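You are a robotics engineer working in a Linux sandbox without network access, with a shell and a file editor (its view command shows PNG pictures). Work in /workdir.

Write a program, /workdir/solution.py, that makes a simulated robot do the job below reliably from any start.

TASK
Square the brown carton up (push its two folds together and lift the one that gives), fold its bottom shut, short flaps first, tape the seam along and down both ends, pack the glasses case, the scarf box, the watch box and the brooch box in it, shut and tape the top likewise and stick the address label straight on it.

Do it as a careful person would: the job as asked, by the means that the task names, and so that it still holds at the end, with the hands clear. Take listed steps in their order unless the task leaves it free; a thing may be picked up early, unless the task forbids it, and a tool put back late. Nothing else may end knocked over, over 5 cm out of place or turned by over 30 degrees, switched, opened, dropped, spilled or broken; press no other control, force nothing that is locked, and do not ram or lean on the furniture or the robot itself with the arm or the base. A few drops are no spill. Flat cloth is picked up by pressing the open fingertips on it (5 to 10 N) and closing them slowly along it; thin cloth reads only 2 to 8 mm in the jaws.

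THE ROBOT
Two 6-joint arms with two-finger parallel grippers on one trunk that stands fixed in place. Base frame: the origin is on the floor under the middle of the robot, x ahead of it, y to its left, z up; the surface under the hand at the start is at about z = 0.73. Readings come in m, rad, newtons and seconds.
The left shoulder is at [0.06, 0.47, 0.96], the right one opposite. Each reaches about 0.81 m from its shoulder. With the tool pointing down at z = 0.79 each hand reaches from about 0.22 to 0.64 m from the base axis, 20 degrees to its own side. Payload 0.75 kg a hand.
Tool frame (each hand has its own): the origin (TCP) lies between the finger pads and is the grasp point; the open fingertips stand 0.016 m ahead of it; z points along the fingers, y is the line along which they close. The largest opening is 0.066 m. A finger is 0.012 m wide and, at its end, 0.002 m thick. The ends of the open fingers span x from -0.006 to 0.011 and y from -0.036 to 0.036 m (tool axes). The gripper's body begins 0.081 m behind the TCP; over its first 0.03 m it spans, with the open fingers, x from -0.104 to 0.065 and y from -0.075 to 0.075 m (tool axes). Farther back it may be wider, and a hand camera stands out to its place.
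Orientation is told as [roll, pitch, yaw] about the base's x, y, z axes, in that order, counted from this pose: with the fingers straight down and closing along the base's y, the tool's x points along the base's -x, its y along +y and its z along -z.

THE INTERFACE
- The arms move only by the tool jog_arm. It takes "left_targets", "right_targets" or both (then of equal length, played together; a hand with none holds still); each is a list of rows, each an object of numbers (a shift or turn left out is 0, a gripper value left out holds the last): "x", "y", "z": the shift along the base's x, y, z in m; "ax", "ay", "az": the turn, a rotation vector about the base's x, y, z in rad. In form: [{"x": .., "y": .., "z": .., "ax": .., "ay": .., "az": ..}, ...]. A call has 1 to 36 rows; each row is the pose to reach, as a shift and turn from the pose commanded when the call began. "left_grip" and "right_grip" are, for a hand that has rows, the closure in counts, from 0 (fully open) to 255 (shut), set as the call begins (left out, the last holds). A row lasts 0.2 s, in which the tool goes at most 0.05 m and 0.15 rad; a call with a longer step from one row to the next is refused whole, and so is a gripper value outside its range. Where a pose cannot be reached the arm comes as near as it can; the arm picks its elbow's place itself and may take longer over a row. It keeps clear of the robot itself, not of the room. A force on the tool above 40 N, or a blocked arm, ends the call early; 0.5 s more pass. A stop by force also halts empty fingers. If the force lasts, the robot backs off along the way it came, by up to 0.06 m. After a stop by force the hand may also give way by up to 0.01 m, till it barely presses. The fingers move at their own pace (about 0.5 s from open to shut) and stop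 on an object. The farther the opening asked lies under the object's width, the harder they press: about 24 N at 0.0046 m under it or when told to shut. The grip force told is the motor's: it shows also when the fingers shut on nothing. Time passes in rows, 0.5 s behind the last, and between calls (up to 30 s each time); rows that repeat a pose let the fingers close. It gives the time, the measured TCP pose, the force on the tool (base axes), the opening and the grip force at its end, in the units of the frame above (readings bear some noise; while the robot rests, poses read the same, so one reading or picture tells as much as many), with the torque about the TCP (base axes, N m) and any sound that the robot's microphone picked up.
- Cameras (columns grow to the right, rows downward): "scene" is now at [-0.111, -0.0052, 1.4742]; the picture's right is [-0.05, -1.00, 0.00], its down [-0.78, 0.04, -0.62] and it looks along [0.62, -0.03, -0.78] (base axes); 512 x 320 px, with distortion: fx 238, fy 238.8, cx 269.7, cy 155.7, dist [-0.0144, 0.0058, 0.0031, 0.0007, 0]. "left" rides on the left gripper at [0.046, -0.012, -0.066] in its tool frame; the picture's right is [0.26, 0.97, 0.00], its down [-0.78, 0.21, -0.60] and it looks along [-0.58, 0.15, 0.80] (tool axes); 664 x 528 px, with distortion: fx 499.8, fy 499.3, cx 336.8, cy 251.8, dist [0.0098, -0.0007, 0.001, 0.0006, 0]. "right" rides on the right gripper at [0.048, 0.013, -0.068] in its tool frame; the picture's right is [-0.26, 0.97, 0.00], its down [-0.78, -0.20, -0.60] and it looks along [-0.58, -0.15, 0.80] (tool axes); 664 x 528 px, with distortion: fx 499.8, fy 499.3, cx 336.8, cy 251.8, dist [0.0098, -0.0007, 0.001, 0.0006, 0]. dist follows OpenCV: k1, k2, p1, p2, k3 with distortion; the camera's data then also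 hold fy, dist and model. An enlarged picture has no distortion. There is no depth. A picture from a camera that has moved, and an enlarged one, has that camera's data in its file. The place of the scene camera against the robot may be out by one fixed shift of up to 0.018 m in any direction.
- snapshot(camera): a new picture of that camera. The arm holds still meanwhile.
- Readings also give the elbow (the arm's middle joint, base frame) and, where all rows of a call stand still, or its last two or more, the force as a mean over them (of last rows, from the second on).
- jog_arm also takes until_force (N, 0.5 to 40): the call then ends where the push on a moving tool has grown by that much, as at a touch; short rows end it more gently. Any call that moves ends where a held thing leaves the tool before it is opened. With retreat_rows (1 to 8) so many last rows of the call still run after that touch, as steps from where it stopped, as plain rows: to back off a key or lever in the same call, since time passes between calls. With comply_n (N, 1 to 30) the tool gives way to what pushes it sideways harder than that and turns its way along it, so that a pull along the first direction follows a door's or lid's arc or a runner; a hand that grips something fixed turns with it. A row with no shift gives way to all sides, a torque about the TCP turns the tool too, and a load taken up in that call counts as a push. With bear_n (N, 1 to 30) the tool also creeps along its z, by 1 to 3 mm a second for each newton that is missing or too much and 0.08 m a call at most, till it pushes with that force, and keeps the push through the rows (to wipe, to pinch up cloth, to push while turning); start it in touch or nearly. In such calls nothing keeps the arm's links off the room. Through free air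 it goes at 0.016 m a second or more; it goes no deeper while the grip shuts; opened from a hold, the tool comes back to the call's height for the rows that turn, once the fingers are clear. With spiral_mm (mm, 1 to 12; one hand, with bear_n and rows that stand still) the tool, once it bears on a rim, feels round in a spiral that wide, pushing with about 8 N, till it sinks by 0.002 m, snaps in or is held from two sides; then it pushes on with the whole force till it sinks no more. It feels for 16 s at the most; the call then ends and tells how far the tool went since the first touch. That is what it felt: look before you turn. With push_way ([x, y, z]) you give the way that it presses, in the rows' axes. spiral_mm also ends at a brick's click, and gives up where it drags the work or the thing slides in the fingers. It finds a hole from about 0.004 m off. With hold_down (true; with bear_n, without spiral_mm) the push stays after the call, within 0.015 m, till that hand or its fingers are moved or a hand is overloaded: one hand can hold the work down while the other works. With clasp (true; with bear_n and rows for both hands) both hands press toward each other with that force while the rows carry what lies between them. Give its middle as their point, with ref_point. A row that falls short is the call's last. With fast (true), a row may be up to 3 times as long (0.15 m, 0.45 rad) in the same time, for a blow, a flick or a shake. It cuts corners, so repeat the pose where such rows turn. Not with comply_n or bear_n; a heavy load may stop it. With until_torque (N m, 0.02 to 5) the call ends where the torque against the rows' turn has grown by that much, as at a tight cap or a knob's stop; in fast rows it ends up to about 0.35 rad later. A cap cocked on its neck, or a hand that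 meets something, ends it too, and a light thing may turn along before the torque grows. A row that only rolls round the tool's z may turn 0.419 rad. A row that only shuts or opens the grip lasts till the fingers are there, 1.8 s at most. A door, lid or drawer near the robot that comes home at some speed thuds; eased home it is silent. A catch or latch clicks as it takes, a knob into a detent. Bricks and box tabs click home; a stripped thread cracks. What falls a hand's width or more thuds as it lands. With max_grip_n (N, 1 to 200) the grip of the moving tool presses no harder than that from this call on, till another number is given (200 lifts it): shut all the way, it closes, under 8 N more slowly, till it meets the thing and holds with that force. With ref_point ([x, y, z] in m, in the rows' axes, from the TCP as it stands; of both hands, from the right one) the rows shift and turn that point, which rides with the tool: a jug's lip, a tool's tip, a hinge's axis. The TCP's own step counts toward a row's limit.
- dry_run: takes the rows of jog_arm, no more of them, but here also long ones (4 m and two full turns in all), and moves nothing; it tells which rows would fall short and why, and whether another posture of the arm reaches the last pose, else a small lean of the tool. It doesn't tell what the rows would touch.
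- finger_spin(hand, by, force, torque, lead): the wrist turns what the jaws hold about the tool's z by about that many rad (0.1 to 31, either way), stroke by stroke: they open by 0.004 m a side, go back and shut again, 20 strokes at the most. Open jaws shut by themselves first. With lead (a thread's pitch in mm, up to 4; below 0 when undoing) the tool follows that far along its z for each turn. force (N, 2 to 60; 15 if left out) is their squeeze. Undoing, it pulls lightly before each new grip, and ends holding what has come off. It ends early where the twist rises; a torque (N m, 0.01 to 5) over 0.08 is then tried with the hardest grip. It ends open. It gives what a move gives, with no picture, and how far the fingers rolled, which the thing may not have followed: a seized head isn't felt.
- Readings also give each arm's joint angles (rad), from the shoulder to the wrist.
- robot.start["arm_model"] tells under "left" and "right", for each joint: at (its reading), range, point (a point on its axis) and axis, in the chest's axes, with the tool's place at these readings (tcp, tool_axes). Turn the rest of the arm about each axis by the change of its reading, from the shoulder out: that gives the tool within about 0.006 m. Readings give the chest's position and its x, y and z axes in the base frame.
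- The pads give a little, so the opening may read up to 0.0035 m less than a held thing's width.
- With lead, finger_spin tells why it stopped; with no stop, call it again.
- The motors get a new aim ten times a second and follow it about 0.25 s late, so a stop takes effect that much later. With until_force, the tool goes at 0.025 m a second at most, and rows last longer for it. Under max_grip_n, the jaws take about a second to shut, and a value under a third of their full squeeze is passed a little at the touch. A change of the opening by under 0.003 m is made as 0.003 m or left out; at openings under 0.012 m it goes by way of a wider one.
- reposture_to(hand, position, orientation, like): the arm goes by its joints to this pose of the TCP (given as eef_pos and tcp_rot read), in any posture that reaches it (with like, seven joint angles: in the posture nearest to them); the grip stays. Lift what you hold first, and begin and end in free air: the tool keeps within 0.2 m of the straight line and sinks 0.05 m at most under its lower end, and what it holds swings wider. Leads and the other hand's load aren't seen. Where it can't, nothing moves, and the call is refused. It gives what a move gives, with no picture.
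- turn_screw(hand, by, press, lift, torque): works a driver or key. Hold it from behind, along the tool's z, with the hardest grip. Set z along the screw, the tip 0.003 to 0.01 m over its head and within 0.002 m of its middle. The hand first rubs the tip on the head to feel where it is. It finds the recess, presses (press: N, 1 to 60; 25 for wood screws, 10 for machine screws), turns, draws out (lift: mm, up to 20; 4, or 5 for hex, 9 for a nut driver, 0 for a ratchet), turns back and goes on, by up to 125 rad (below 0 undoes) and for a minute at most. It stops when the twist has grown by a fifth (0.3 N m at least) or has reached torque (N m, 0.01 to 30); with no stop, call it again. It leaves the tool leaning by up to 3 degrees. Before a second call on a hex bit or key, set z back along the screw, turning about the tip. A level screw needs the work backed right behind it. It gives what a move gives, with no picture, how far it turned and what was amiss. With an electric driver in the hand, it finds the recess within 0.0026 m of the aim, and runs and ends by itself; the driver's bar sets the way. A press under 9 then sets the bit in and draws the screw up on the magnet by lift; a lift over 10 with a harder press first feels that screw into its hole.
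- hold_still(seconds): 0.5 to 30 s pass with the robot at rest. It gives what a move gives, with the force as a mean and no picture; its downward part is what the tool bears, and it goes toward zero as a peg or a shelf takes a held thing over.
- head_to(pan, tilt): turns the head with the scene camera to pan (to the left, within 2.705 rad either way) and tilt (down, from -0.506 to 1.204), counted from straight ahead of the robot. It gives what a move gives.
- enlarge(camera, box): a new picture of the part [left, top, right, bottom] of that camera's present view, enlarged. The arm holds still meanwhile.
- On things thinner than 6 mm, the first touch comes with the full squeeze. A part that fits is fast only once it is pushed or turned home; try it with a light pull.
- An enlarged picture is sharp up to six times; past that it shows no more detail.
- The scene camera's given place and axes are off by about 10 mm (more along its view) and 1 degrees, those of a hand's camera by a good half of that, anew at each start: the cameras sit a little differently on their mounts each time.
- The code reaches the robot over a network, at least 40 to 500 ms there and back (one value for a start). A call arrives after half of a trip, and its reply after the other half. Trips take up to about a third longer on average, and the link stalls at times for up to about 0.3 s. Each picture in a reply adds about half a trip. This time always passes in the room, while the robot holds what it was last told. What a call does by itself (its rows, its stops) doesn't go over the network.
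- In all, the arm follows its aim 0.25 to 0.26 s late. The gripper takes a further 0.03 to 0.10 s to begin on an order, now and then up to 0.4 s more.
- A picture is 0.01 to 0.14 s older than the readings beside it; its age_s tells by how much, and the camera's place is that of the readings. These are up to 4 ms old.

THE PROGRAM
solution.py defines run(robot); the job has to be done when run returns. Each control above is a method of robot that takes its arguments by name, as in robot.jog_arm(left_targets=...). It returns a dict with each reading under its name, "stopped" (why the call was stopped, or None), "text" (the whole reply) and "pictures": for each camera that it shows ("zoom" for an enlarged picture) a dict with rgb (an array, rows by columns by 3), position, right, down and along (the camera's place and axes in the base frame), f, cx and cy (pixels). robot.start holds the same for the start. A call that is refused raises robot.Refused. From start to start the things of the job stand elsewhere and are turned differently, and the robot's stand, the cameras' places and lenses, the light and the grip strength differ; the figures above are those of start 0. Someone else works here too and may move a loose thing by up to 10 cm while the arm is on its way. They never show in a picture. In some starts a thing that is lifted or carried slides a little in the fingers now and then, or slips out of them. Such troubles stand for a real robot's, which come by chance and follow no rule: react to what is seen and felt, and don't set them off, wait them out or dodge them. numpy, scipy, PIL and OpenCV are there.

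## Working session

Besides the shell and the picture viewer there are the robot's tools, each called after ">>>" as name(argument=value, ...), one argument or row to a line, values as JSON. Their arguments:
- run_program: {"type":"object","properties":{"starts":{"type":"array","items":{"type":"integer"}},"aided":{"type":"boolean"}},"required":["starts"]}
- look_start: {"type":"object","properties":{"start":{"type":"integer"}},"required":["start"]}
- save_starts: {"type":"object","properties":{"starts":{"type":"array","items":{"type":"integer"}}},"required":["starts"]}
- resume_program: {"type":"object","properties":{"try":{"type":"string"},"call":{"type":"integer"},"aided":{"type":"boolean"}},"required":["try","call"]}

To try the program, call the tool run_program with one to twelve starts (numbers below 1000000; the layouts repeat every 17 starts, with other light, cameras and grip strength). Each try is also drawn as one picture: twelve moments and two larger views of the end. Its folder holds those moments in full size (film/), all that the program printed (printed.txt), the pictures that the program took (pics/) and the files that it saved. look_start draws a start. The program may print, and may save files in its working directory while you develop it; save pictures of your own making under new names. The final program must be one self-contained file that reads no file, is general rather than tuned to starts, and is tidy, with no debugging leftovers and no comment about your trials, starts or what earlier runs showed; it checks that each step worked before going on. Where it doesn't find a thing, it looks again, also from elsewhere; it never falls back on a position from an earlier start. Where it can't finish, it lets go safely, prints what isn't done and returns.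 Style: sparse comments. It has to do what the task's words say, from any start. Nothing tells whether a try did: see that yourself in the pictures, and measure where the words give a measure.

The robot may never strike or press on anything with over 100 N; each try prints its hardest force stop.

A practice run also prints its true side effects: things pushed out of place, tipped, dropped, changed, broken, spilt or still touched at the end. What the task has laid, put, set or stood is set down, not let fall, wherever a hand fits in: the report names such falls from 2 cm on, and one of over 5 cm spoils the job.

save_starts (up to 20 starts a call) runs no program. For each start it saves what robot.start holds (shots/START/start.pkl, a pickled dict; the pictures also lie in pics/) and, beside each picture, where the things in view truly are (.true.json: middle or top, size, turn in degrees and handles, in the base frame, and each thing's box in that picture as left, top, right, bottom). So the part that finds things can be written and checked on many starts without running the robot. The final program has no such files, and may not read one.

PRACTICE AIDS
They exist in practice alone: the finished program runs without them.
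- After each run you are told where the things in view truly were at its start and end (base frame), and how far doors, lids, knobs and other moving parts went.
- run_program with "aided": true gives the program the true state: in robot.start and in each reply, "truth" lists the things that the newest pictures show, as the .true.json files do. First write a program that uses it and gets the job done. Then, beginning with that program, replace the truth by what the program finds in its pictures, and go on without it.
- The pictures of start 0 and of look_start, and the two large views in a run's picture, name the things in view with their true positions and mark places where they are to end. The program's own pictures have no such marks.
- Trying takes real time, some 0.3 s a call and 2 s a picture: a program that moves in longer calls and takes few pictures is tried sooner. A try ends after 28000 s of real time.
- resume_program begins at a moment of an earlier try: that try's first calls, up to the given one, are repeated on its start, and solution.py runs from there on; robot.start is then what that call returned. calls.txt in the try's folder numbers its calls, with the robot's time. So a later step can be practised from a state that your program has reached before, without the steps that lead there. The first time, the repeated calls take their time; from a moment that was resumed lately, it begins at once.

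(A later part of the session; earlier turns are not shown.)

View /workdir/runs/125_start68/film.png

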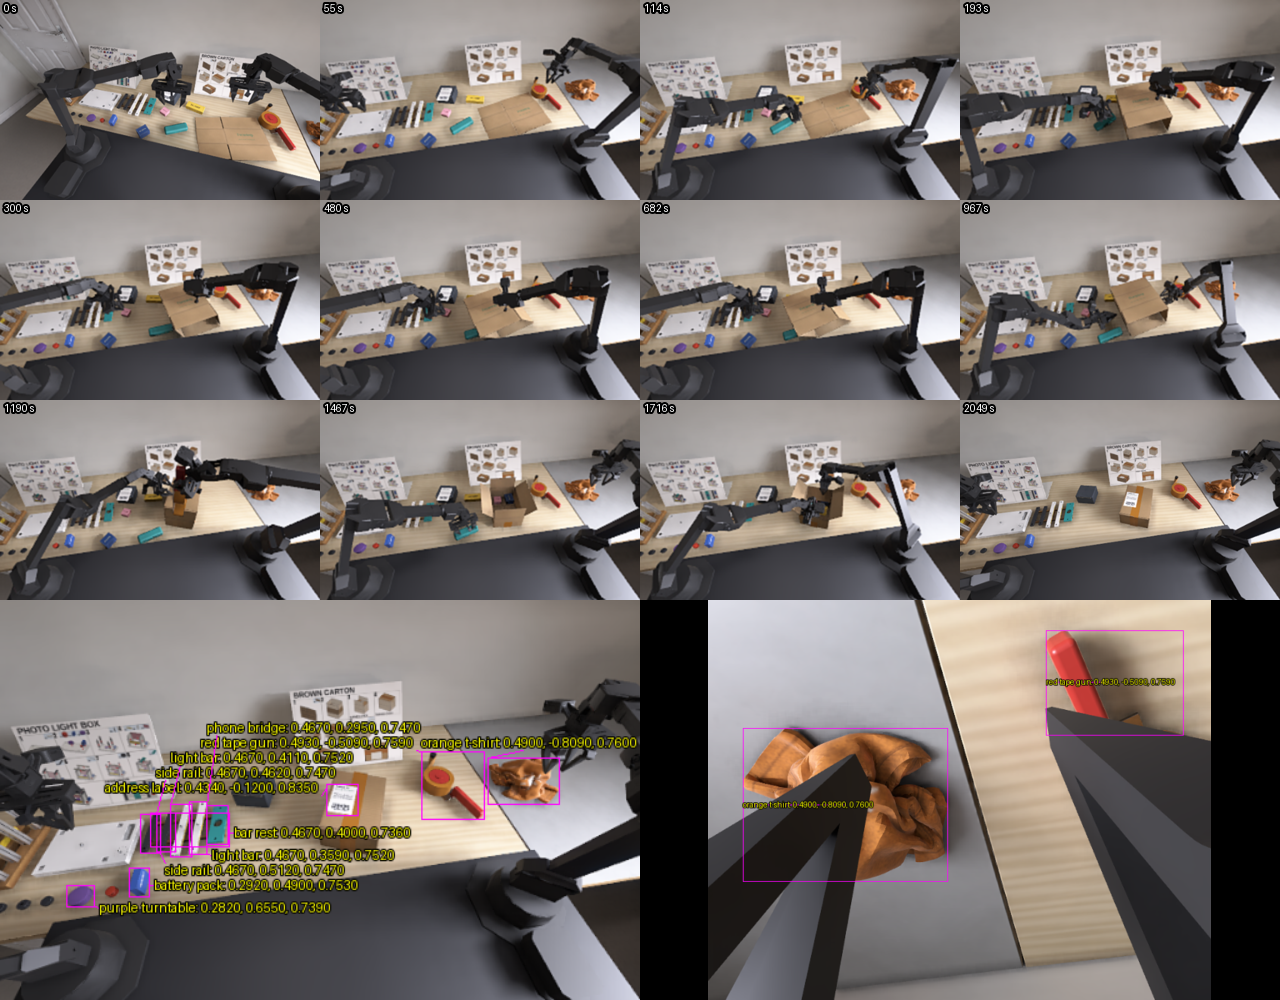

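```bash
cd /workdir; cp solution.py dev/solution_126.py; rm -rf src_126; cp -r src src_126; python -c "import ast;ast.parse(open('solution.py').read())"; grep -n -E "open\(|pickle|#dev|truth" solution.py | head; diff dev/solution_123.py solution.py
```

```text
826c826
< FLAT, SQUARE = rad(2), rad(90)
---
> FLAT, SQUARE = rad(2), rad(93)  # overbent walls come to rest a little past upright
990c990,992
<     """Fits the lying carton, flat or beginning at these angles, and takes the best fit."""
---
>     """Fits the lying carton, flat, square or beginning at other angles, and takes the best fit.
> 
>     Its shadow can pass for a leaning wall, so another angle has to fit clearly better than square."""
992c994
<         return Sleeve(x, x[2], max(x[3], FLAT) if angle > FLAT else FLAT)
---
>         return Sleeve(x, x[2], angle if angle in (FLAT, SQUARE) else max(x[3], FLAT))
994c996
<     found, best, score = carton_evidence(rig, view), None, demand[0]
---
>     found, best, score = carton_evidence(rig, view), None, 0
1000,1001c1002,1004
<             if match > score and seen > demand[1]:
<                 best, score = sleeve, match + 0.01
---
>             worth = match + 0.025 * (angle == SQUARE)
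>             if worth > score and match > demand[0] and seen > demand[1]:
>                 best, score = sleeve, worth + 0.01
1368c1371
<         angles = FLAT, rad(15), rad(45), SQUARE
---
>         angles = FLAT, rad(15), rad(45), rad(75), SQUARE
1378a1382
>             review_items(rig)
2068c2072
< def freeing(rig, items):
---
> def freeing(rig, items, tilts, turns):
2076c2080
<                 for tilt, turned, hand in itertools.product(rad((0, 10, -10, 15, -15, 20, -20)), (0, np.pi), HANDS):
---
>                 for tilt, turned, hand in itertools.product(rad(tilts), rad(turns), HANDS):
2242c2246
<     plan = freeing(rig, items)
---
>     plan = freeing(rig, items, (0, 10, -10, 15, -15, 20, -20), (0, 180)) or freeing(rig, items, (30, -30, 38, -38), (25, -25, 155, 205))
2252a2257
>     troubles = []
2259a2265,2267
>             if troubles.count(str(trouble)) > 2:
>                 raise
>             troubles.append(str(trouble))
```

>>> run_program(
  starts=[72,73,74,75,76,77,78,79,80,81,82,83],
)

```text
start 72: the program ran to its end; ended at 1318 s after 647 calls; force stops 0; side effects: none; picture: runs/126_start72/film.png
truly, at the start (base frame, m): brown carton middle [0.379, -0.094, 0.732], turned -95.0 degrees; glasses case middle [0.4, 0.134, 0.748], turned -91.0 degrees; brown carton inside top [0.335, -0.09, 0.818], turned -95.0 degrees; scarf box middle [0.497, 0.223, 0.745], turned 97.0 degrees; watch box middle [0.313, 0.092, 0.75], turned -47.0 degrees; brooch box middle [0.367, 0.291, 0.744], turned 105.0 degrees; address label middle [0.608, 0.095, 0.805], turned -60.0 degrees; brown carton left bottom flap middle [0.293, -0.051, 0.739], turned to 0.0 degrees (shut 90.0, open 0.0); brown carton front bottom flap middle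 [0.286, -0.085, 0.732], turned to 0.0 degrees (shut 90.0, open 0.0); brown carton left wall middle [0.382, -0.059, 0.739], turned to 2.0 degrees (shut 90.0, open 0.0); brown carton back bottom flap middle [0.27, -0.254, 0.742], turned to 0.0 degrees (shut 90.0, open 0.0); brown carton back wall middle [0.363, -0.263, 0.742], turned to 178.0 degrees (shut 90.0, open 0.0); brown carton left top flap middle [0.472, -0.068, 0.739], turned to 0.0 degrees (shut 90.0, open 0.0); brown carton front top flap middle [0.473, -0.103, 0.732], turned to 0.0 degrees (shut 90.0, open 0.0); brown carton back top flap middle [0.456, -0.272, 0.742], turned to 0.0 degrees (shut 90.0, open 0.0); phone bridge middle [0.517, 0.345, 0.747], turned -90.0 degrees
truly, at the end (base frame, m): brown carton middle [0.388, -0.232, 0.782], turned 152.0 degrees; scarf box middle [0.375, -0.171, 0.752], turned -26.0 degrees; address label middle [0.447, -0.117, 0.835], turned -118.0 degrees; battery pack middle [0.342, 0.54, 0.753], turned -86.0 degrees; side rail middle [0.517, 0.512, 0.747], turned -90.0 degrees; light bar middle [0.517, 0.461, 0.752], turned 0.0 degrees; side rail middle [0.517, 0.562, 0.747], turned -90.0 degrees; light bar middle [0.517, 0.409, 0.752], turned 0.0 degrees; purple turntable middle [0.332, 0.705, 0.739], turned -90.0 degrees; bar rest middle [0.517, 0.45, 0.736], turned -90.0 degrees; phone bridge middle [0.517, 0.345, 0.747], turned -90.0 degrees; orange t-shirt middle [0.54, -0.759, 0.76], its own corners (two of the hem, then the upper outer ends) [[0.554, -0.793, 0.737], [0.557, -0.766, 0.731], [0.625, -0.701, 0.731], [0.439, -0.787, 0.731]], the middle of its top edge [0.522, -0.715, 0.732], 21% lying open; red tape gun middle [0.549, -0.462, 0.759], turned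 18.0 degrees
truly, parts that move: brown carton left bottom flap turns from 90 (shut) to 0 (open) degrees: 0 at the start, 0 to 148.1 on the way, 89.7 at the end; brown carton front bottom flap turns from 90 (shut) to 0 (open) degrees: 0 at the start, -0.5 to 90.3 on the way, 90 at the end; brown carton left wall turns from 90 (shut) to 0 (open) degrees: 2 at the start, 2 to 135 on the way, 88 at the end; brown carton back bottom flap turns from 90 (shut) to 0 (open) degrees: 0 at the start, -0.4 to 90.3 on the way, 90 at the end; brown carton back wall turns from 90 (shut) to 0 (open) degrees: 178 at the start, 45 to 178 on the way, 92 at the end; brown carton left top flap turns from 90 (shut) to 0 (open) degrees: 0 at the start, 0 to 126.2 on the way, 90 at the end; brown carton front top flap turns from 90 (shut) to 0 (open) degrees: 0 at the start, -82.6 to 90.3 on the way, 90 at the end; brown carton back top flap turns from 90 (shut) to 0 (open) degrees: 0 at the start, -81.6 to 90.3 on the way, 90.2 at the end
The carton is packed, taped and labelled.

start 73: the program ran to its end; ended at 1366 s after 716 calls; force stops 0; side effects: none; picture: runs/126_start73/film.png
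truly, at the start (base frame, m): brown carton middle [0.487, -0.145, 0.732], turned -90.0 degrees; glasses case middle [0.453, 0.105, 0.748], turned -89.0 degrees; brown carton inside top [0.442, -0.145, 0.818], turned -90.0 degrees; scarf box middle [0.537, 0.105, 0.745], turned -92.0 degrees; watch box middle [0.367, 0.055, 0.75], turned -88.0 degrees; brooch box middle [0.369, 0.221, 0.744], turned -39.0 degrees; address label middle [0.65, 0.115, 0.805], turned -90.0 degrees; brown carton left bottom flap middle [0.397, -0.11, 0.739], turned to 0.0 degrees (shut 90.0, open 0.0); brown carton front bottom flap middle [0.393, -0.145, 0.732], turned to 0.0 degrees (shut 90.0, open 0.0); brown carton left wall middle [0.487, -0.11, 0.739], turned to 2.0 degrees (shut 90.0, open 0.0); brown carton back bottom flap middle [0.393, -0.315, 0.742], turned to 0.0 degrees (shut 90.0, open 0.0); brown carton back wall middle [0.487, -0.315, 0.742], turned to 178.0 degrees (shut 90.0, open 0.0); brown carton left top flap middle [0.577, -0.11, 0.739], turned to 0.0 degrees (shut 90.0, open 0.0); brown carton front top flap middle [0.581, -0.145, 0.732], turned to 0.0 degrees (shut 90.0, open 0.0); brown carton back top flap middle [0.581, -0.315, 0.742], turned to 0.0 degrees (shut 90.0, open 0.0); phone bridge middle [0.567, 0.295, 0.747], turned -90.0 degrees
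truly, at the end (base frame, m): brown carton middle [0.386, -0.241, 0.782], turned 155.0 degrees; scarf box middle [0.365, -0.177, 0.752], turned 155.0 degrees; address label middle [0.437, -0.123, 0.835], turned -114.0 degrees; battery pack middle [0.392, 0.49, 0.753], turned -86.0 degrees; purple turntable middle [0.382, 0.655, 0.739], turned -90.0 degrees; red tape gun middle [0.511, -0.566, 0.759], turned 8.0 degrees; side rail middle [0.567, 0.512, 0.747], turned -90.0 degrees; side rail middle [0.567, 0.462, 0.747], turned -90.0 degrees; light bar middle [0.567, 0.411, 0.752], turned 0.0 degrees; bar rest middle [0.567, 0.4, 0.736], turned -90.0 degrees; light bar middle [0.567, 0.359, 0.752], turned 0.0 degrees; phone bridge middle [0.567, 0.295, 0.747], turned -90.0 degrees; orange t-shirt middle [0.59, -0.809, 0.76], its own corners (two of the hem, then the upper outer ends) [[0.603, -0.843, 0.737], [0.607, -0.816, 0.731], [0.675, -0.751, 0.731], [0.489, -0.837, 0.731]], the middle of its top edge [0.572, -0.765, 0.732], 21% lying open
truly, parts that move: brown carton left bottom flap turns from 90 (shut) to 0 (open) degrees: 0 at the start, 0 to 148.2 on the way, 89.7 at the end; brown carton front bottom flap turns from 90 (shut) to 0 (open) degrees: 0 at the start, -0.3 to 90.3 on the way, 90 at the end; brown carton left wall turns from 90 (shut) to 0 (open) degrees: 2 at the start, 2 to 135 on the way, 88.5 at the end; brown carton back bottom flap turns from 90 (shut) to 0 (open) degrees: 0 at the start, -0.4 to 90.3 on the way, 90 at the end; brown carton back wall turns from 90 (shut) to 0 (open) degrees: 178 at the start, 45 to 178 on the way, 91.5 at the end; brown carton left top flap turns from 90 (shut) to 0 (open) degrees: 0 at the start, -1.5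 to 126 on the way, 90 at the end; brown carton front top flap turns from 90 (shut) to 0 (open) degrees: 0 at the start, -81.9 to 90.3 on the way, 90 at the end; brown carton back top flap turns from 90 (shut) to 0 (open) degrees: 0 at the start, -82.5 to 90.3 on the way, 90.2 at the end
The carton is packed, taped and labelled.

start 74: the program ran to its end; ended at 1261 s after 712 calls; force stops 0; side effects: none; picture: runs/126_start74/film.png
truly, at the start (base frame, m): brown carton middle [0.487, -0.145, 0.732], turned -90.0 degrees; glasses case middle [0.453, 0.105, 0.748], turned -89.0 degrees; brown carton inside top [0.442, -0.145, 0.818], turned -90.0 degrees; scarf box middle [0.554, 0.086, 0.745], turned -89.0 degrees; watch box middle [0.367, 0.055, 0.75], turned -88.0 degrees; brooch box middle [0.336, 0.226, 0.744], turned 38.0 degrees; address label middle [0.65, 0.115, 0.805], turned -90.0 degrees; brown carton back bottom flap middle [0.393, -0.315, 0.742], turned to 0.0 degrees (shut 90.0, open 0.0); brown carton front bottom flap middle [0.393, -0.145, 0.732], turned to 0.0 degrees (shut 90.0, open 0.0); brown carton left bottom flap middle [0.397, -0.11, 0.739], turned to 0.0 degrees (shut 90.0, open 0.0); brown carton back wall middle [0.487, -0.315, 0.742], turned to 178.0 degrees (shut 90.0, open 0.0); brown carton left wall middle [0.487, -0.11, 0.739], turned to 2.0 degrees (shut 90.0, open 0.0); brown carton back top flap middle [0.581, -0.315, 0.742], turned to 0.0 degrees (shut 90.0, open 0.0); brown carton front top flap middle [0.581, -0.145, 0.732], turned to 0.0 degrees (shut 90.0, open 0.0); brown carton left top flap middle [0.577, -0.11, 0.739], turned to 0.0 degrees (shut 90.0, open 0.0); phone bridge middle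 [0.567, 0.295, 0.747], turned -90.0 degrees
truly, at the end (base frame, m): brown carton middle [0.386, -0.227, 0.782], turned 155.0 degrees; brown carton inside top [0.423, -0.149, 0.738], turned 155.0 degrees; scarf box middle [0.37, -0.168, 0.752], turned 156.0 degrees; address label middle [0.442, -0.108, 0.835], turned -113.0 degrees; battery pack middle [0.392, 0.49, 0.753], turned -86.0 degrees; purple turntable middle [0.382, 0.655, 0.739], turned -90.0 degrees; side rail middle [0.567, 0.512, 0.747], turned -90.0 degrees; red tape gun middle [0.521, -0.567, 0.759], turned 10.0 degrees; side rail middle [0.567, 0.462, 0.747], turned -90.0 degrees; light bar middle [0.567, 0.411, 0.752], turned 0.0 degrees; bar rest middle [0.567, 0.4, 0.736], turned -90.0 degrees; light bar middle [0.567, 0.359, 0.752], turned 0.0 degrees; phone bridge middle [0.567, 0.295, 0.747], turned -90.0 degrees; orange t-shirt middle [0.59, -0.809, 0.76], its own corners (two of the hem, then the upper outer ends) [[0.603, -0.843, 0.737], [0.607, -0.816, 0.731], [0.675, -0.751, 0.731], [0.489, -0.837, 0.731]], the middle of its top edge [0.572, -0.765, 0.732], 21% lying open
truly, parts that move: brown carton back bottom flap turns from 90 (shut) to 0 (open) degrees: 0 at the start, -1.4 to 90.3 on the way, 90 at the end; brown carton front bottom flap turns from 90 (shut) to 0 (open) degrees: 0 at the start, -1.5 to 90.3 on the way, 90 at the end; brown carton left bottom flap turns from 90 (shut) to 0 (open) degrees: 0 at the start, 0 to 147.9 on the way, 89.7 at the end; brown carton back wall turns from 90 (shut) to 0 (open) degrees: 178 at the start, 45 to 178 on the way, 91.7 at the end; brown carton left wall turns from 90 (shut) to 0 (open) degrees: 2 at the start, 2 to 135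 on the way, 88.3 at the end; brown carton back top flap turns from 90 (shut) to 0 (open) degrees: 0 at the start, -79.1 to 90.3 on the way, 90.3 at the end; brown carton front top flap turns from 90 (shut) to 0 (open) degrees: 0 at the start, -84.1 to 90.3 on the way, 90.1 at the end; brown carton left top flap turns from 90 (shut) to 0 (open) degrees: 0 at the start, -1.5 to 126.2 on the way, 90 at the end
Packing on: stopped in row 5 (right hand): the held thing left the tool; the commanded pose is now the measured one
Packing on: stopped in row 5 (right hand): the held thing left the tool; the commanded pose is now the measured one
The carton is packed, taped and labelled.

start 75: the program ran to its end; ended at 1367 s after 747 calls; force stops 2, the hardest at 65 N; side effects: none; picture: runs/126_start75/film.png
truly, at the start (base frame, m): glasses case middle [0.357, 0.092, 0.748], turned -89.0 degrees; brown carton inside top [0.258, -0.192, 0.818], turned -76.0 degrees; scarf box middle [0.433, 0.111, 0.745], turned -85.0 degrees; watch box middle [0.274, 0.158, 0.75], turned 4.0 degrees; brooch box middle [0.34, 0.301, 0.744], turned -82.0 degrees; address label middle [0.531, 0.078, 0.805], turned -76.0 degrees; brown carton left top flap middle [0.38, -0.126, 0.739], turned to 0.0 degrees (shut 90.0, open 0.0); brown carton front top flap middle [0.392, -0.159, 0.732], turned to 0.0 degrees (shut 90.0, open 0.0); brown carton left wall middle [0.293, -0.148, 0.739], turned to 2.0 degrees (shut 90.0, open 0.0); brown carton back top flap middle [0.433, -0.324, 0.742], turned to 0.0 degrees (shut 90.0, open 0.0); brown carton left bottom flap middle [0.205, -0.169, 0.739], turned to 0.0 degrees (shut 90.0, open 0.0); brown carton back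 wall middle [0.342, -0.347, 0.742], turned to 178.0 degrees (shut 90.0, open 0.0); brown carton back bottom flap middle [0.251, -0.369, 0.742], turned to 0.0 degrees (shut 90.0, open 0.0); label feeder middle [0.556, 0.084, 0.767], turned -76.0 degrees; phone bridge middle [0.467, 0.295, 0.747], turned -90.0 degrees; leaflet middle [0.711, -0.334, 0.863], turned -92.0 degrees
truly, at the end (base frame, m): brown carton middle [0.382, -0.23, 0.782], turned 154.0 degrees; brown carton inside top [0.42, -0.152, 0.738], turned 154.0 degrees; scarf box middle [0.367, -0.17, 0.752], turned -26.0 degrees; address label middle [0.439, -0.116, 0.835], turned -116.0 degrees; battery pack middle [0.292, 0.49, 0.753], turned -86.0 degrees; side rail middle [0.467, 0.512, 0.747], turned -90.0 degrees; side rail middle [0.467, 0.462, 0.747], turned -90.0 degrees; purple turntable middle [0.282, 0.655, 0.739], turned -90.0 degrees; light bar middle [0.467, 0.411, 0.752], turned 0.0 degrees; red tape gun middle [0.426, -0.522, 0.759], turned 18.0 degrees; bar rest middle [0.467, 0.4, 0.736], turned -90.0 degrees; light bar middle [0.467, 0.359, 0.752], turned 0.0 degrees; orange t-shirt middle [0.49, -0.809, 0.76], its own corners (two of the hem, then the upper outer ends) [[0.503, -0.843, 0.737], [0.507, -0.816, 0.731], [0.575, -0.751, 0.731], [0.389, -0.837, 0.731]], the middle of its top edge [0.472, -0.765, 0.732], 21% lying open; phone bridge middle [0.467, 0.295, 0.747], turned -90.0 degrees
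truly, parts that move: brown carton left top flap turns from 90 (shut) to 0 (open) degrees: 0 at the start, 0 to 125.3 on the way, 90 at the end; brown carton front top flap turns from 90 (shut) to 0 (open) degrees: 0 at the start, -82 to 90.3 on the way, 90 at the end; brown carton left wall turns from 90 (shut) to 0 (open) degrees: 2 at the start, 2 to 135 on the way, 89.2 at the end; brown carton back top flap turns from 90 (shut) to 0 (open) degrees: 0 at the start, -79.6 to 90.3 on the way, 90.2 at the end; brown carton left bottom flap turns from 90 (shut) to 0 (open) degrees: 0 at the start, 0 to 147.8 on the way, 89.7 at the end; brown carton back wall turns from 90 (shut) to 0 (open) degrees: 178 at the start, 45 to 178 on the way, 90.8 at the end; brown carton back bottom flap turns from 90 (shut) to 0 (open) degrees: 0 at the start, -1.5 to 90.4 on the way, 90 at the end; brown carton front bottom flap turns from 90 (shut) to 0 (open) degrees: 0 at the start, -1.3 to 90.3 on the way, 90 at the end
Squaring again: stopped in row 3 (left hand): the force on the tool passed its limit at 40 N (the readings are from after the stop); the commanded pose is now the measured one
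Packing on: stopped in row 5 (left hand): the force on the tool passed its limit at 65 N (the readings are from after the stop); the commanded pose is now the measured one
The carton is packed, taped and labelled.

start 76: the program ran to its end; ended at 1265 s after 677 calls; force stops 0; side effects: none; picture: runs/126_start76/film.png
truly, at the start (base frame, m): brown carton middle [0.487, -0.145, 0.732], turned -90.0 degrees; glasses case middle [0.451, 0.083, 0.748], turned 80.0 degrees; brown carton inside top [0.442, -0.145, 0.818], turned -90.0 degrees; scarf box middle [0.565, 0.132, 0.745], turned 87.0 degrees; watch box middle [0.367, 0.055, 0.75], turned -88.0 degrees; brooch box middle [0.34, 0.246, 0.744], turned -116.0 degrees; address label middle [0.65, 0.115, 0.805], turned -90.0 degrees; brown carton front bottom flap middle [0.393, -0.145, 0.732], turned to 0.0 degrees (shut 90.0, open 0.0); brown carton left bottom flap middle [0.397, -0.11, 0.739], turned to 0.0 degrees (shut 90.0, open 0.0); brown carton left wall middle [0.487, -0.11, 0.739], turned to 2.0 degrees (shut 90.0, open 0.0); brown carton back bottom flap middle [0.393, -0.315, 0.742], turned to 0.0 degrees (shut 90.0, open 0.0); brown carton back wall middle [0.487, -0.315, 0.742], turned to 178.0 degrees (shut 90.0, open 0.0); brown carton left top flap middle [0.577, -0.11, 0.739], turned to 0.0 degrees (shut 90.0, open 0.0); brown carton front top flap middle [0.581, -0.145, 0.732], turned to 0.0 degrees (shut 90.0, open 0.0); brown carton back top flap middle [0.581, -0.315, 0.742], turned to 0.0 degrees (shut 90.0, open 0.0); phone bridge middle [0.567, 0.295, 0.747], turned -90.0 degrees
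truly, at the end (base frame, m): brown carton middle [0.391, -0.236, 0.782], turned 155.0 degrees; brown carton inside top [0.427, -0.157, 0.738], turned 155.0 degrees; scarf box middle [0.375, -0.178, 0.752], turned 156.0 degrees; address label middle [0.444, -0.12, 0.835], turned -113.0 degrees; battery pack middle [0.392, 0.49, 0.753], turned -86.0 degrees; purple turntable middle [0.382, 0.655, 0.739], turned -90.0 degrees; red tape gun middle [0.511, -0.565, 0.759], turned 12.0 degrees; side rail middle [0.567, 0.512, 0.747], turned -90.0 degrees; side rail middle [0.567, 0.462, 0.747], turned -90.0 degrees; light bar middle [0.567, 0.411, 0.752], turned 0.0 degrees; bar rest middle [0.567, 0.4, 0.736], turned -90.0 degrees; light bar middle [0.567, 0.359, 0.752], turned 0.0 degrees; phone bridge middle [0.567, 0.295, 0.747], turned -90.0 degrees; orange t-shirt middle [0.59, -0.809, 0.76], its own corners (two of the hem, then the upper outer ends) [[0.603, -0.843, 0.737], [0.607, -0.816, 0.731], [0.675, -0.751, 0.731], [0.489, -0.837, 0.731]], the middle of its top edge [0.572, -0.765, 0.732], 21% lying open
truly, parts that move: brown carton front bottom flap turns from 90 (shut) to 0 (open) degrees: 0 at the start, -4.6 to 90.4 on the way, 90 at the end; brown carton left bottom flap turns from 90 (shut) to 0 (open) degrees: 0 at the start, 0 to 147.8 on the way, 89.7 at the end; brown carton left wall turns from 90 (shut) to 0 (open) degrees: 2 at the start, 2 to 135 on the way, 89.7 at the end; brown carton back bottom flap turns from 90 (shut) to 0 (open) degrees: 0 at the start, -6.2 to 90.4 on the way, 90 at the end; brown carton back wall turns from 90 (shut) to 0 (open) degrees: 178 at the start, 45 to 178 on the way, 90.3 at the end; brown carton left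 top flap turns from 90 (shut) to 0 (open) degrees: 0 at the start, -1.4 to 126.2 on the way, 90 at the end; brown carton front top flap turns from 90 (shut) to 0 (open) degrees: 0 at the start, -83.3 to 90.3 on the way, 90.1 at the end; brown carton back top flap turns from 90 (shut) to 0 (open) degrees: 0 at the start, -84.9 to 90.3 on the way, 90.3 at the end
The carton is packed, taped and labelled.

start 77: the program ran to its end; ended at 1123 s after 534 calls; force stops 0; side effects: none; picture: runs/126_start77/film.png
truly, at the start (base frame, m): brown carton middle [0.421, -0.106, 0.732], turned -63.0 degrees; glasses case middle [0.422, 0.194, 0.748], turned -94.0 degrees; brown carton inside top [0.381, -0.126, 0.818], turned -63.0 degrees; scarf box middle [0.526, 0.178, 0.745], turned 94.0 degrees; watch box middle [0.317, 0.079, 0.75], turned 25.0 degrees; brooch box middle [0.319, 0.221, 0.744], turned -66.0 degrees; address label middle [0.616, 0.109, 0.805], turned -83.0 degrees; brown carton left bottom flap middle [0.325, -0.115, 0.739], turned to 0.0 degrees (shut 90.0, open 0.0); brown carton front bottom flap middle [0.338, -0.148, 0.732], turned to 0.0 degrees (shut 90.0, open 0.0); brown carton left wall middle [0.405, -0.074, 0.739], turned to 2.0 degrees (shut 90.0, open 0.0); brown carton left top flap middle [0.486, -0.034, 0.739], turned to 0.0 degrees (shut 90.0, open 0.0); phone bridge middle [0.517, 0.345, 0.747], turned -90.0 degrees; brown carton front top flap middle [0.505, -0.063, 0.732], turned to 0.0 degrees (shut 90.0, open 0.0); label feeder middle [0.642, 0.112, 0.767], turned -83.0 degrees; brown carton back bottom flap middle [0.414, -0.3, 0.742], turned to 0.0 degrees (shut 90.0, open 0.0); light bar middle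 [0.517, 0.409, 0.752], turned 0.0 degrees
truly, at the end (base frame, m): brown carton middle [0.393, -0.27, 0.782], turned 174.0 degrees; glasses case middle [0.422, 0.194, 0.748], turned -94.0 degrees; brown carton inside top [0.403, -0.184, 0.738], turned 174.0 degrees; scarf box middle [0.526, 0.178, 0.745], turned 94.0 degrees; watch box middle [0.317, 0.079, 0.75], turned 25.0 degrees; brooch box middle [0.319, 0.221, 0.744], turned -66.0 degrees; address label middle [0.616, 0.109, 0.805], turned -83.0 degrees; battery pack middle [0.342, 0.54, 0.753], turned -86.0 degrees; side rail middle [0.517, 0.512, 0.747], turned -90.0 degrees; light bar middle [0.517, 0.461, 0.752], turned 0.0 degrees; side rail middle [0.517, 0.562, 0.747], turned -90.0 degrees; light bar middle [0.517, 0.409, 0.752], turned 0.0 degrees; bar rest middle [0.517, 0.45, 0.736], turned -90.0 degrees; purple turntable middle [0.332, 0.705, 0.739], turned -90.0 degrees; orange t-shirt middle [0.54, -0.759, 0.76], its own corners (two of the hem, then the upper outer ends) [[0.553, -0.793, 0.737], [0.557, -0.766, 0.731], [0.625, -0.701, 0.731], [0.439, -0.787, 0.731]], the middle of its top edge [0.522, -0.715, 0.732], 21% lying open; phone bridge middle [0.517, 0.345, 0.747], turned -90.0 degrees
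truly, parts that move: brown carton left bottom flap turns from 90 (shut) to 0 (open) degrees: 0 at the start, 0 to 142.3 on the way, 89.7 at the end; brown carton front bottom flap turns from 90 (shut) to 0 (open) degrees: 0 at the start, -1.5 to 90.3 on the way, 90 at the end; brown carton left wall turns from 90 (shut) to 0 (open) degrees: 2 at the start, 2 to 135 on the way, 92.1 at the end; brown carton left top flap turns from 90 (shut) to 0 (open) degrees: 0 at the start, -0.1 to 0 on the way, -0.1 at the end; brown carton front top flap turns from 90 (shut) to 0 (open) degrees: 0 at the start, -84.6 to 5.6 on the way, -49.7 at the end; brown carton back bottom flap turns from 90 (shut) to 0 (open) degrees: 0 at the start, -2.1 to 90.3 on the way, 90 at the end; brown carton back wall turns from 90 (shut) to 0 (open) degrees: 178 at the start, 45 to 178 on the way, 87.9 at the end; brown carton back top flap turns from 90 (shut) to 0 (open) degrees: 0 at the start, -85.2 to 7.7 on the way, -50 at the end
Trouble: the brooch box is not seen as it should be
Trouble: the brooch box is not seen as it should be
Trouble: the long flaps do not stay apart
Trouble: the long flaps do not stay apart
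Trouble: the long flaps do not stay apart
Not done: spread the top's long flaps; pack the four things; turn it for taping; fold the top's short flaps; shut and tape the top; stick the label on

start 78: the program ran to its end; ended at 1321 s after 684 calls; force stops 0; side effects: none; picture: runs/126_start78/film.png
truly, at the start (base frame, m): brown carton middle [0.474, -0.123, 0.732], turned -88.0 degrees; glasses case middle [0.405, 0.118, 0.748], turned -89.0 degrees; brown carton inside top [0.43, -0.125, 0.818], turned -88.0 degrees; scarf box middle [0.506, 0.125, 0.745], turned -87.0 degrees; watch box middle [0.312, 0.147, 0.75], turned -97.0 degrees; brooch box middle [0.47, 0.269, 0.744], turned 126.0 degrees; address label middle [0.632, 0.178, 0.805], turned -73.0 degrees; phone bridge middle [0.517, 0.345, 0.747], turned -90.0 degrees; brown carton left bottom flap middle [0.383, -0.091, 0.739], turned to 0.0 degrees (shut 90.0, open 0.0); brown carton front bottom flap middle [0.381, -0.126, 0.732], turned to 0.0 degrees (shut 90.0, open 0.0); brown carton back bottom flap middle [0.386, -0.296, 0.742], turned to 0.0 degrees (shut 90.0, open 0.0); light bar middle [0.517, 0.409, 0.752], turned 0.0 degrees; brown carton left wall middle [0.473, -0.088, 0.739], turned to 2.0 degrees (shut 90.0, open 0.0); label feeder middle [0.657, 0.186, 0.767], turned -73.0 degrees; brown carton back wall middle [0.48, -0.293, 0.742], turned to 178.0 degrees (shut 90.0, open 0.0); light bar middle [0.517, 0.461, 0.752], turned 0.0 degrees
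truly, at the end (base frame, m): brown carton middle [0.389, -0.224, 0.782], turned 154.0 degrees; brooch box middle [0.515, -0.147, 0.751], turned -26.0 degrees; address label middle [0.445, -0.104, 0.835], turned -114.0 degrees; battery pack middle [0.342, 0.54, 0.753], turned -86.0 degrees; side rail middle [0.517, 0.512, 0.747], turned -90.0 degrees; light bar middle [0.517, 0.461, 0.752], turned 0.0 degrees; side rail middle [0.517, 0.562, 0.747], turned -90.0 degrees; purple turntable middle [0.332, 0.705, 0.739], turned -90.0 degrees; light bar middle [0.517, 0.409, 0.752], turned 0.0 degrees; bar rest middle [0.517, 0.45, 0.736], turned -90.0 degrees; red tape gun middle [0.495, -0.496, 0.759], turned 15.0 degrees; orange t-shirt middle [0.54, -0.759, 0.76], its own corners (two of the hem, then the upper outer ends) [[0.553, -0.793, 0.737], [0.557, -0.766, 0.731], [0.625, -0.701, 0.731], [0.439, -0.787, 0.731]], the middle of its top edge [0.522, -0.715, 0.732], 21% lying open; phone bridge middle [0.517, 0.345, 0.747], turned -90.0 degrees
truly, parts that move: brown carton left bottom flap turns from 90 (shut) to 0 (open) degrees: 0 at the start, 0 to 147.5 on the way, 89.7 at the end; brown carton front bottom flap turns from 90 (shut) to 0 (open) degrees: 0 at the start, -1.5 to 90.3 on the way, 90 at the end; brown carton back bottom flap turns from 90 (shut) to 0 (open) degrees: 0 at the start, -1.7 to 90.3 on the way, 90 at the end; brown carton left wall turns from 90 (shut) to 0 (open) degrees: 2 at the start, 2 to 135 on the way, 88.1 at the end; brown carton back wall turns from 90 (shut) to 0 (open) degrees: 178 at the start, 45 to 178 on the way, 91.9 at the end; brown carton left top flap turns from 90 (shut) to 0 (open) degrees: 0 at the start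, 0 to 126.2 on the way, 90 at the end; brown carton front top flap turns from 90 (shut) to 0 (open) degrees: 0 at the start, -82 to 90.3 on the way, 90 at the end; brown carton right bottom flap turns from 90 (shut) to 0 (open) degrees: -0 at the start, -0 to 148.4 on the way, 89.7 at the end
The carton is packed, taped and labelled.

start 79: the program ran to its end; ended at 1283 s after 629 calls; force stops 0; side effects: none; picture: runs/126_start79/film.png
truly, at the start (base frame, m): brown carton middle [0.487, -0.145, 0.732], turned -90.0 degrees; glasses case middle [0.448, 0.16, 0.748], turned 99.0 degrees; brown carton inside top [0.442, -0.145, 0.818], turned -90.0 degrees; scarf box middle [0.549, 0.12, 0.745], turned -71.0 degrees; watch box middle [0.34, 0.099, 0.75], turned -162.0 degrees; brooch box middle [0.35, 0.181, 0.744], turned 118.0 degrees; address label middle [0.65, 0.115, 0.805], turned -90.0 degrees; brown carton left bottom flap middle [0.397, -0.11, 0.739], turned to 0.0 degrees (shut 90.0, open 0.0); brown carton front bottom flap middle [0.393, -0.145, 0.732], turned to 0.0 degrees (shut 90.0, open 0.0); brown carton left wall middle [0.487, -0.11, 0.739], turned to 2.0 degrees (shut 90.0, open 0.0); brown carton back bottom flap middle [0.393, -0.315, 0.742], turned to 0.0 degrees (shut 90.0, open 0.0); brown carton back wall middle [0.487, -0.315, 0.742], turned to 178.0 degrees (shut 90.0, open 0.0); phone bridge middle [0.567, 0.295, 0.747], turned -90.0 degrees; brown carton left top flap middle [0.577, -0.11, 0.739], turned to 0.0 degrees (shut 90.0, open 0.0); brown carton front top flap middle [0.581, -0.145, 0.732], turned to 0.0 degrees (shut 90.0, open 0.0); label feeder middle [0.676, 0.115, 0.767], turned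 -90.0 degrees
truly, at the end (base frame, m): brown carton middle [0.386, -0.237, 0.782], turned 156.0 degrees; scarf box middle [0.375, -0.18, 0.752], turned 157.0 degrees; address label middle [0.447, -0.119, 0.835], turned -112.0 degrees; battery pack middle [0.392, 0.49, 0.753], turned -86.0 degrees; purple turntable middle [0.382, 0.655, 0.739], turned -90.0 degrees; red tape gun middle [0.511, -0.563, 0.759], turned 10.0 degrees; side rail middle [0.567, 0.512, 0.747], turned -90.0 degrees; side rail middle [0.567, 0.462, 0.747], turned -90.0 degrees; light bar middle [0.567, 0.411, 0.752], turned 0.0 degrees; bar rest middle [0.567, 0.4, 0.736], turned -90.0 degrees; light bar middle [0.567, 0.359, 0.752], turned 0.0 degrees; orange t-shirt middle [0.59, -0.809, 0.76], its own corners (two of the hem, then the upper outer ends) [[0.604, -0.843, 0.737], [0.607, -0.816, 0.731], [0.675, -0.751, 0.731], [0.489, -0.837, 0.731]], the middle of its top edge [0.572, -0.765, 0.732], 21% lying open; phone bridge middle [0.567, 0.295, 0.747], turned -90.0 degrees
truly, parts that move: brown carton left bottom flap turns from 90 (shut) to 0 (open) degrees: 0 at the start, 0 to 147.4 on the way, 89.7 at the end; brown carton front bottom flap turns from 90 (shut) to 0 (open) degrees: 0 at the start, -5.1 to 90.4 on the way, 90 at the end; brown carton left wall turns from 90 (shut) to 0 (open) degrees: 2 at the start, 2 to 135 on the way, 90.3 at the end; brown carton back bottom flap turns from 90 (shut) to 0 (open) degrees: 0 at the start, -6.4 to 90.4 on the way, 90 at the end; brown carton back wall turns from 90 (shut) to 0 (open) degrees: 178 at the start, 45 to 178 on the way, 89.7 at the end; brown carton left top flap turns from 90 (shut) to 0 (open) degrees: 0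 at the start, -1.4 to 126.1 on the way, 90 at the end; brown carton front top flap turns from 90 (shut) to 0 (open) degrees: 0 at the start, -83.4 to 90.3 on the way, 90.1 at the end; brown carton right bottom flap turns from 90 (shut) to 0 (open) degrees: -0 at the start, -0 to 147.8 on the way, 89.9 at the end
The carton is packed, taped and labelled.

start 80: the program ran to its end; ended at 1159 s after 648 calls; force stops 0; side effects: none; picture: runs/126_start80/film.png
truly, at the start (base frame, m): brown carton middle [0.526, -0.181, 0.732], turned -92.0 degrees; glasses case middle [0.4, 0.048, 0.748], turned -96.0 degrees; brown carton inside top [0.481, -0.18, 0.818], turned -92.0 degrees; scarf box middle [0.484, 0.027, 0.745], turned -84.0 degrees; watch box middle [0.38, 0.186, 0.75], turned -165.0 degrees; brooch box middle [0.299, 0.089, 0.744], turned -105.0 degrees; address label middle [0.593, 0.072, 0.805], turned -73.0 degrees; brown carton left bottom flap middle [0.437, -0.143, 0.739], turned to 0.0 degrees (shut 90.0, open 0.0); brown carton front bottom flap middle [0.432, -0.178, 0.732], turned to 0.0 degrees (shut 90.0, open 0.0); brown carton left wall middle [0.527, -0.146, 0.739], turned to 2.0 degrees (shut 90.0, open 0.0); brown carton back bottom flap middle [0.426, -0.348, 0.742], turned to 0.0 degrees (shut 90.0, open 0.0); brown carton back wall middle [0.519, -0.351, 0.742], turned to 178.0 degrees (shut 90.0, open 0.0); brown carton left top flap middle [0.617, -0.149, 0.739], turned to 0.0 degrees (shut 90.0, open 0.0); brown carton front top flap middle [0.619, -0.185, 0.732], turned to 0.0 degrees (shut 90.0, open 0.0); phone bridge middle [0.517, 0.245, 0.747], turned -90.0 degrees; label feeder middle [0.618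, 0.08, 0.767], turned -73.0 degrees
truly, at the end (base frame, m): brown carton middle [0.38, -0.229, 0.782], turned 155.0 degrees; scarf box middle [0.364, -0.166, 0.752], turned 155.0 degrees; address label middle [0.44, -0.114, 0.835], turned -114.0 degrees; battery pack middle [0.342, 0.44, 0.753], turned -86.0 degrees; purple turntable middle [0.332, 0.605, 0.739], turned -90.0 degrees; red tape gun middle [0.48, -0.603, 0.759], turned 7.0 degrees; side rail middle [0.517, 0.462, 0.747], turned -90.0 degrees; side rail middle [0.517, 0.412, 0.747], turned -90.0 degrees; light bar middle [0.517, 0.361, 0.752], turned 0.0 degrees; bar rest middle [0.517, 0.35, 0.736], turned -90.0 degrees; light bar middle [0.517, 0.309, 0.752], turned 0.0 degrees; slotted post middle [0.417, 0.84, 0.817], turned -90.0 degrees; orange t-shirt middle [0.54, -0.859, 0.76], its own corners (two of the hem, then the upper outer ends) [[0.553, -0.893, 0.737], [0.557, -0.866, 0.731], [0.625, -0.801, 0.731], [0.439, -0.887, 0.731]], the middle of its top edge [0.522, -0.815, 0.732], 21% lying open; phone bridge middle [0.517, 0.245, 0.747], turned -90.0 degrees; slotted post middle [0.477, 0.84, 0.817], turned -90.0 degrees
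truly, parts that move: brown carton left bottom flap turns from 90 (shut) to 0 (open) degrees: 0 at the start, 0 to 148 on the way, 89.7 at the end; brown carton front bottom flap turns from 90 (shut) to 0 (open) degrees: 0 at the start, -1.3 to 90.3 on the way, 90 at the end; brown carton left wall turns from 90 (shut) to 0 (open) degrees: 2 at the start, 2 to 135 on the way, 91.7 at the end; brown carton back bottom flap turns from 90 (shut) to 0 (open) degrees: 0 at the start, -1.5 to 90.3 on the way, 90 at the end; brown carton back wall turns from 90 (shut) to 0 (open) degrees: 178 at the start, 45 to 178 on the way, 88.3 at the end; brown carton left top flap turns from 90 (shut) to 0 (open) degrees: 0 at the start, 0 to 126.2 on the way, 90 at the end; brown carton front top flap turns from 90 (shut) to 0 (open) degrees: 0 at the start, -81.9 to 90.3 on the way, 90.1 at the end; brown carton right bottom flap turns from 90 (shut) to 0 (open) degrees: -0 at the start, -0 to 148.4 on the way, 89.7 at the end
The carton is packed, taped and labelled.

start 81: the program ran to its end; ended at 1455 s after 758 calls; force stops 0; side effects: none; picture: runs/126_start81/film.png
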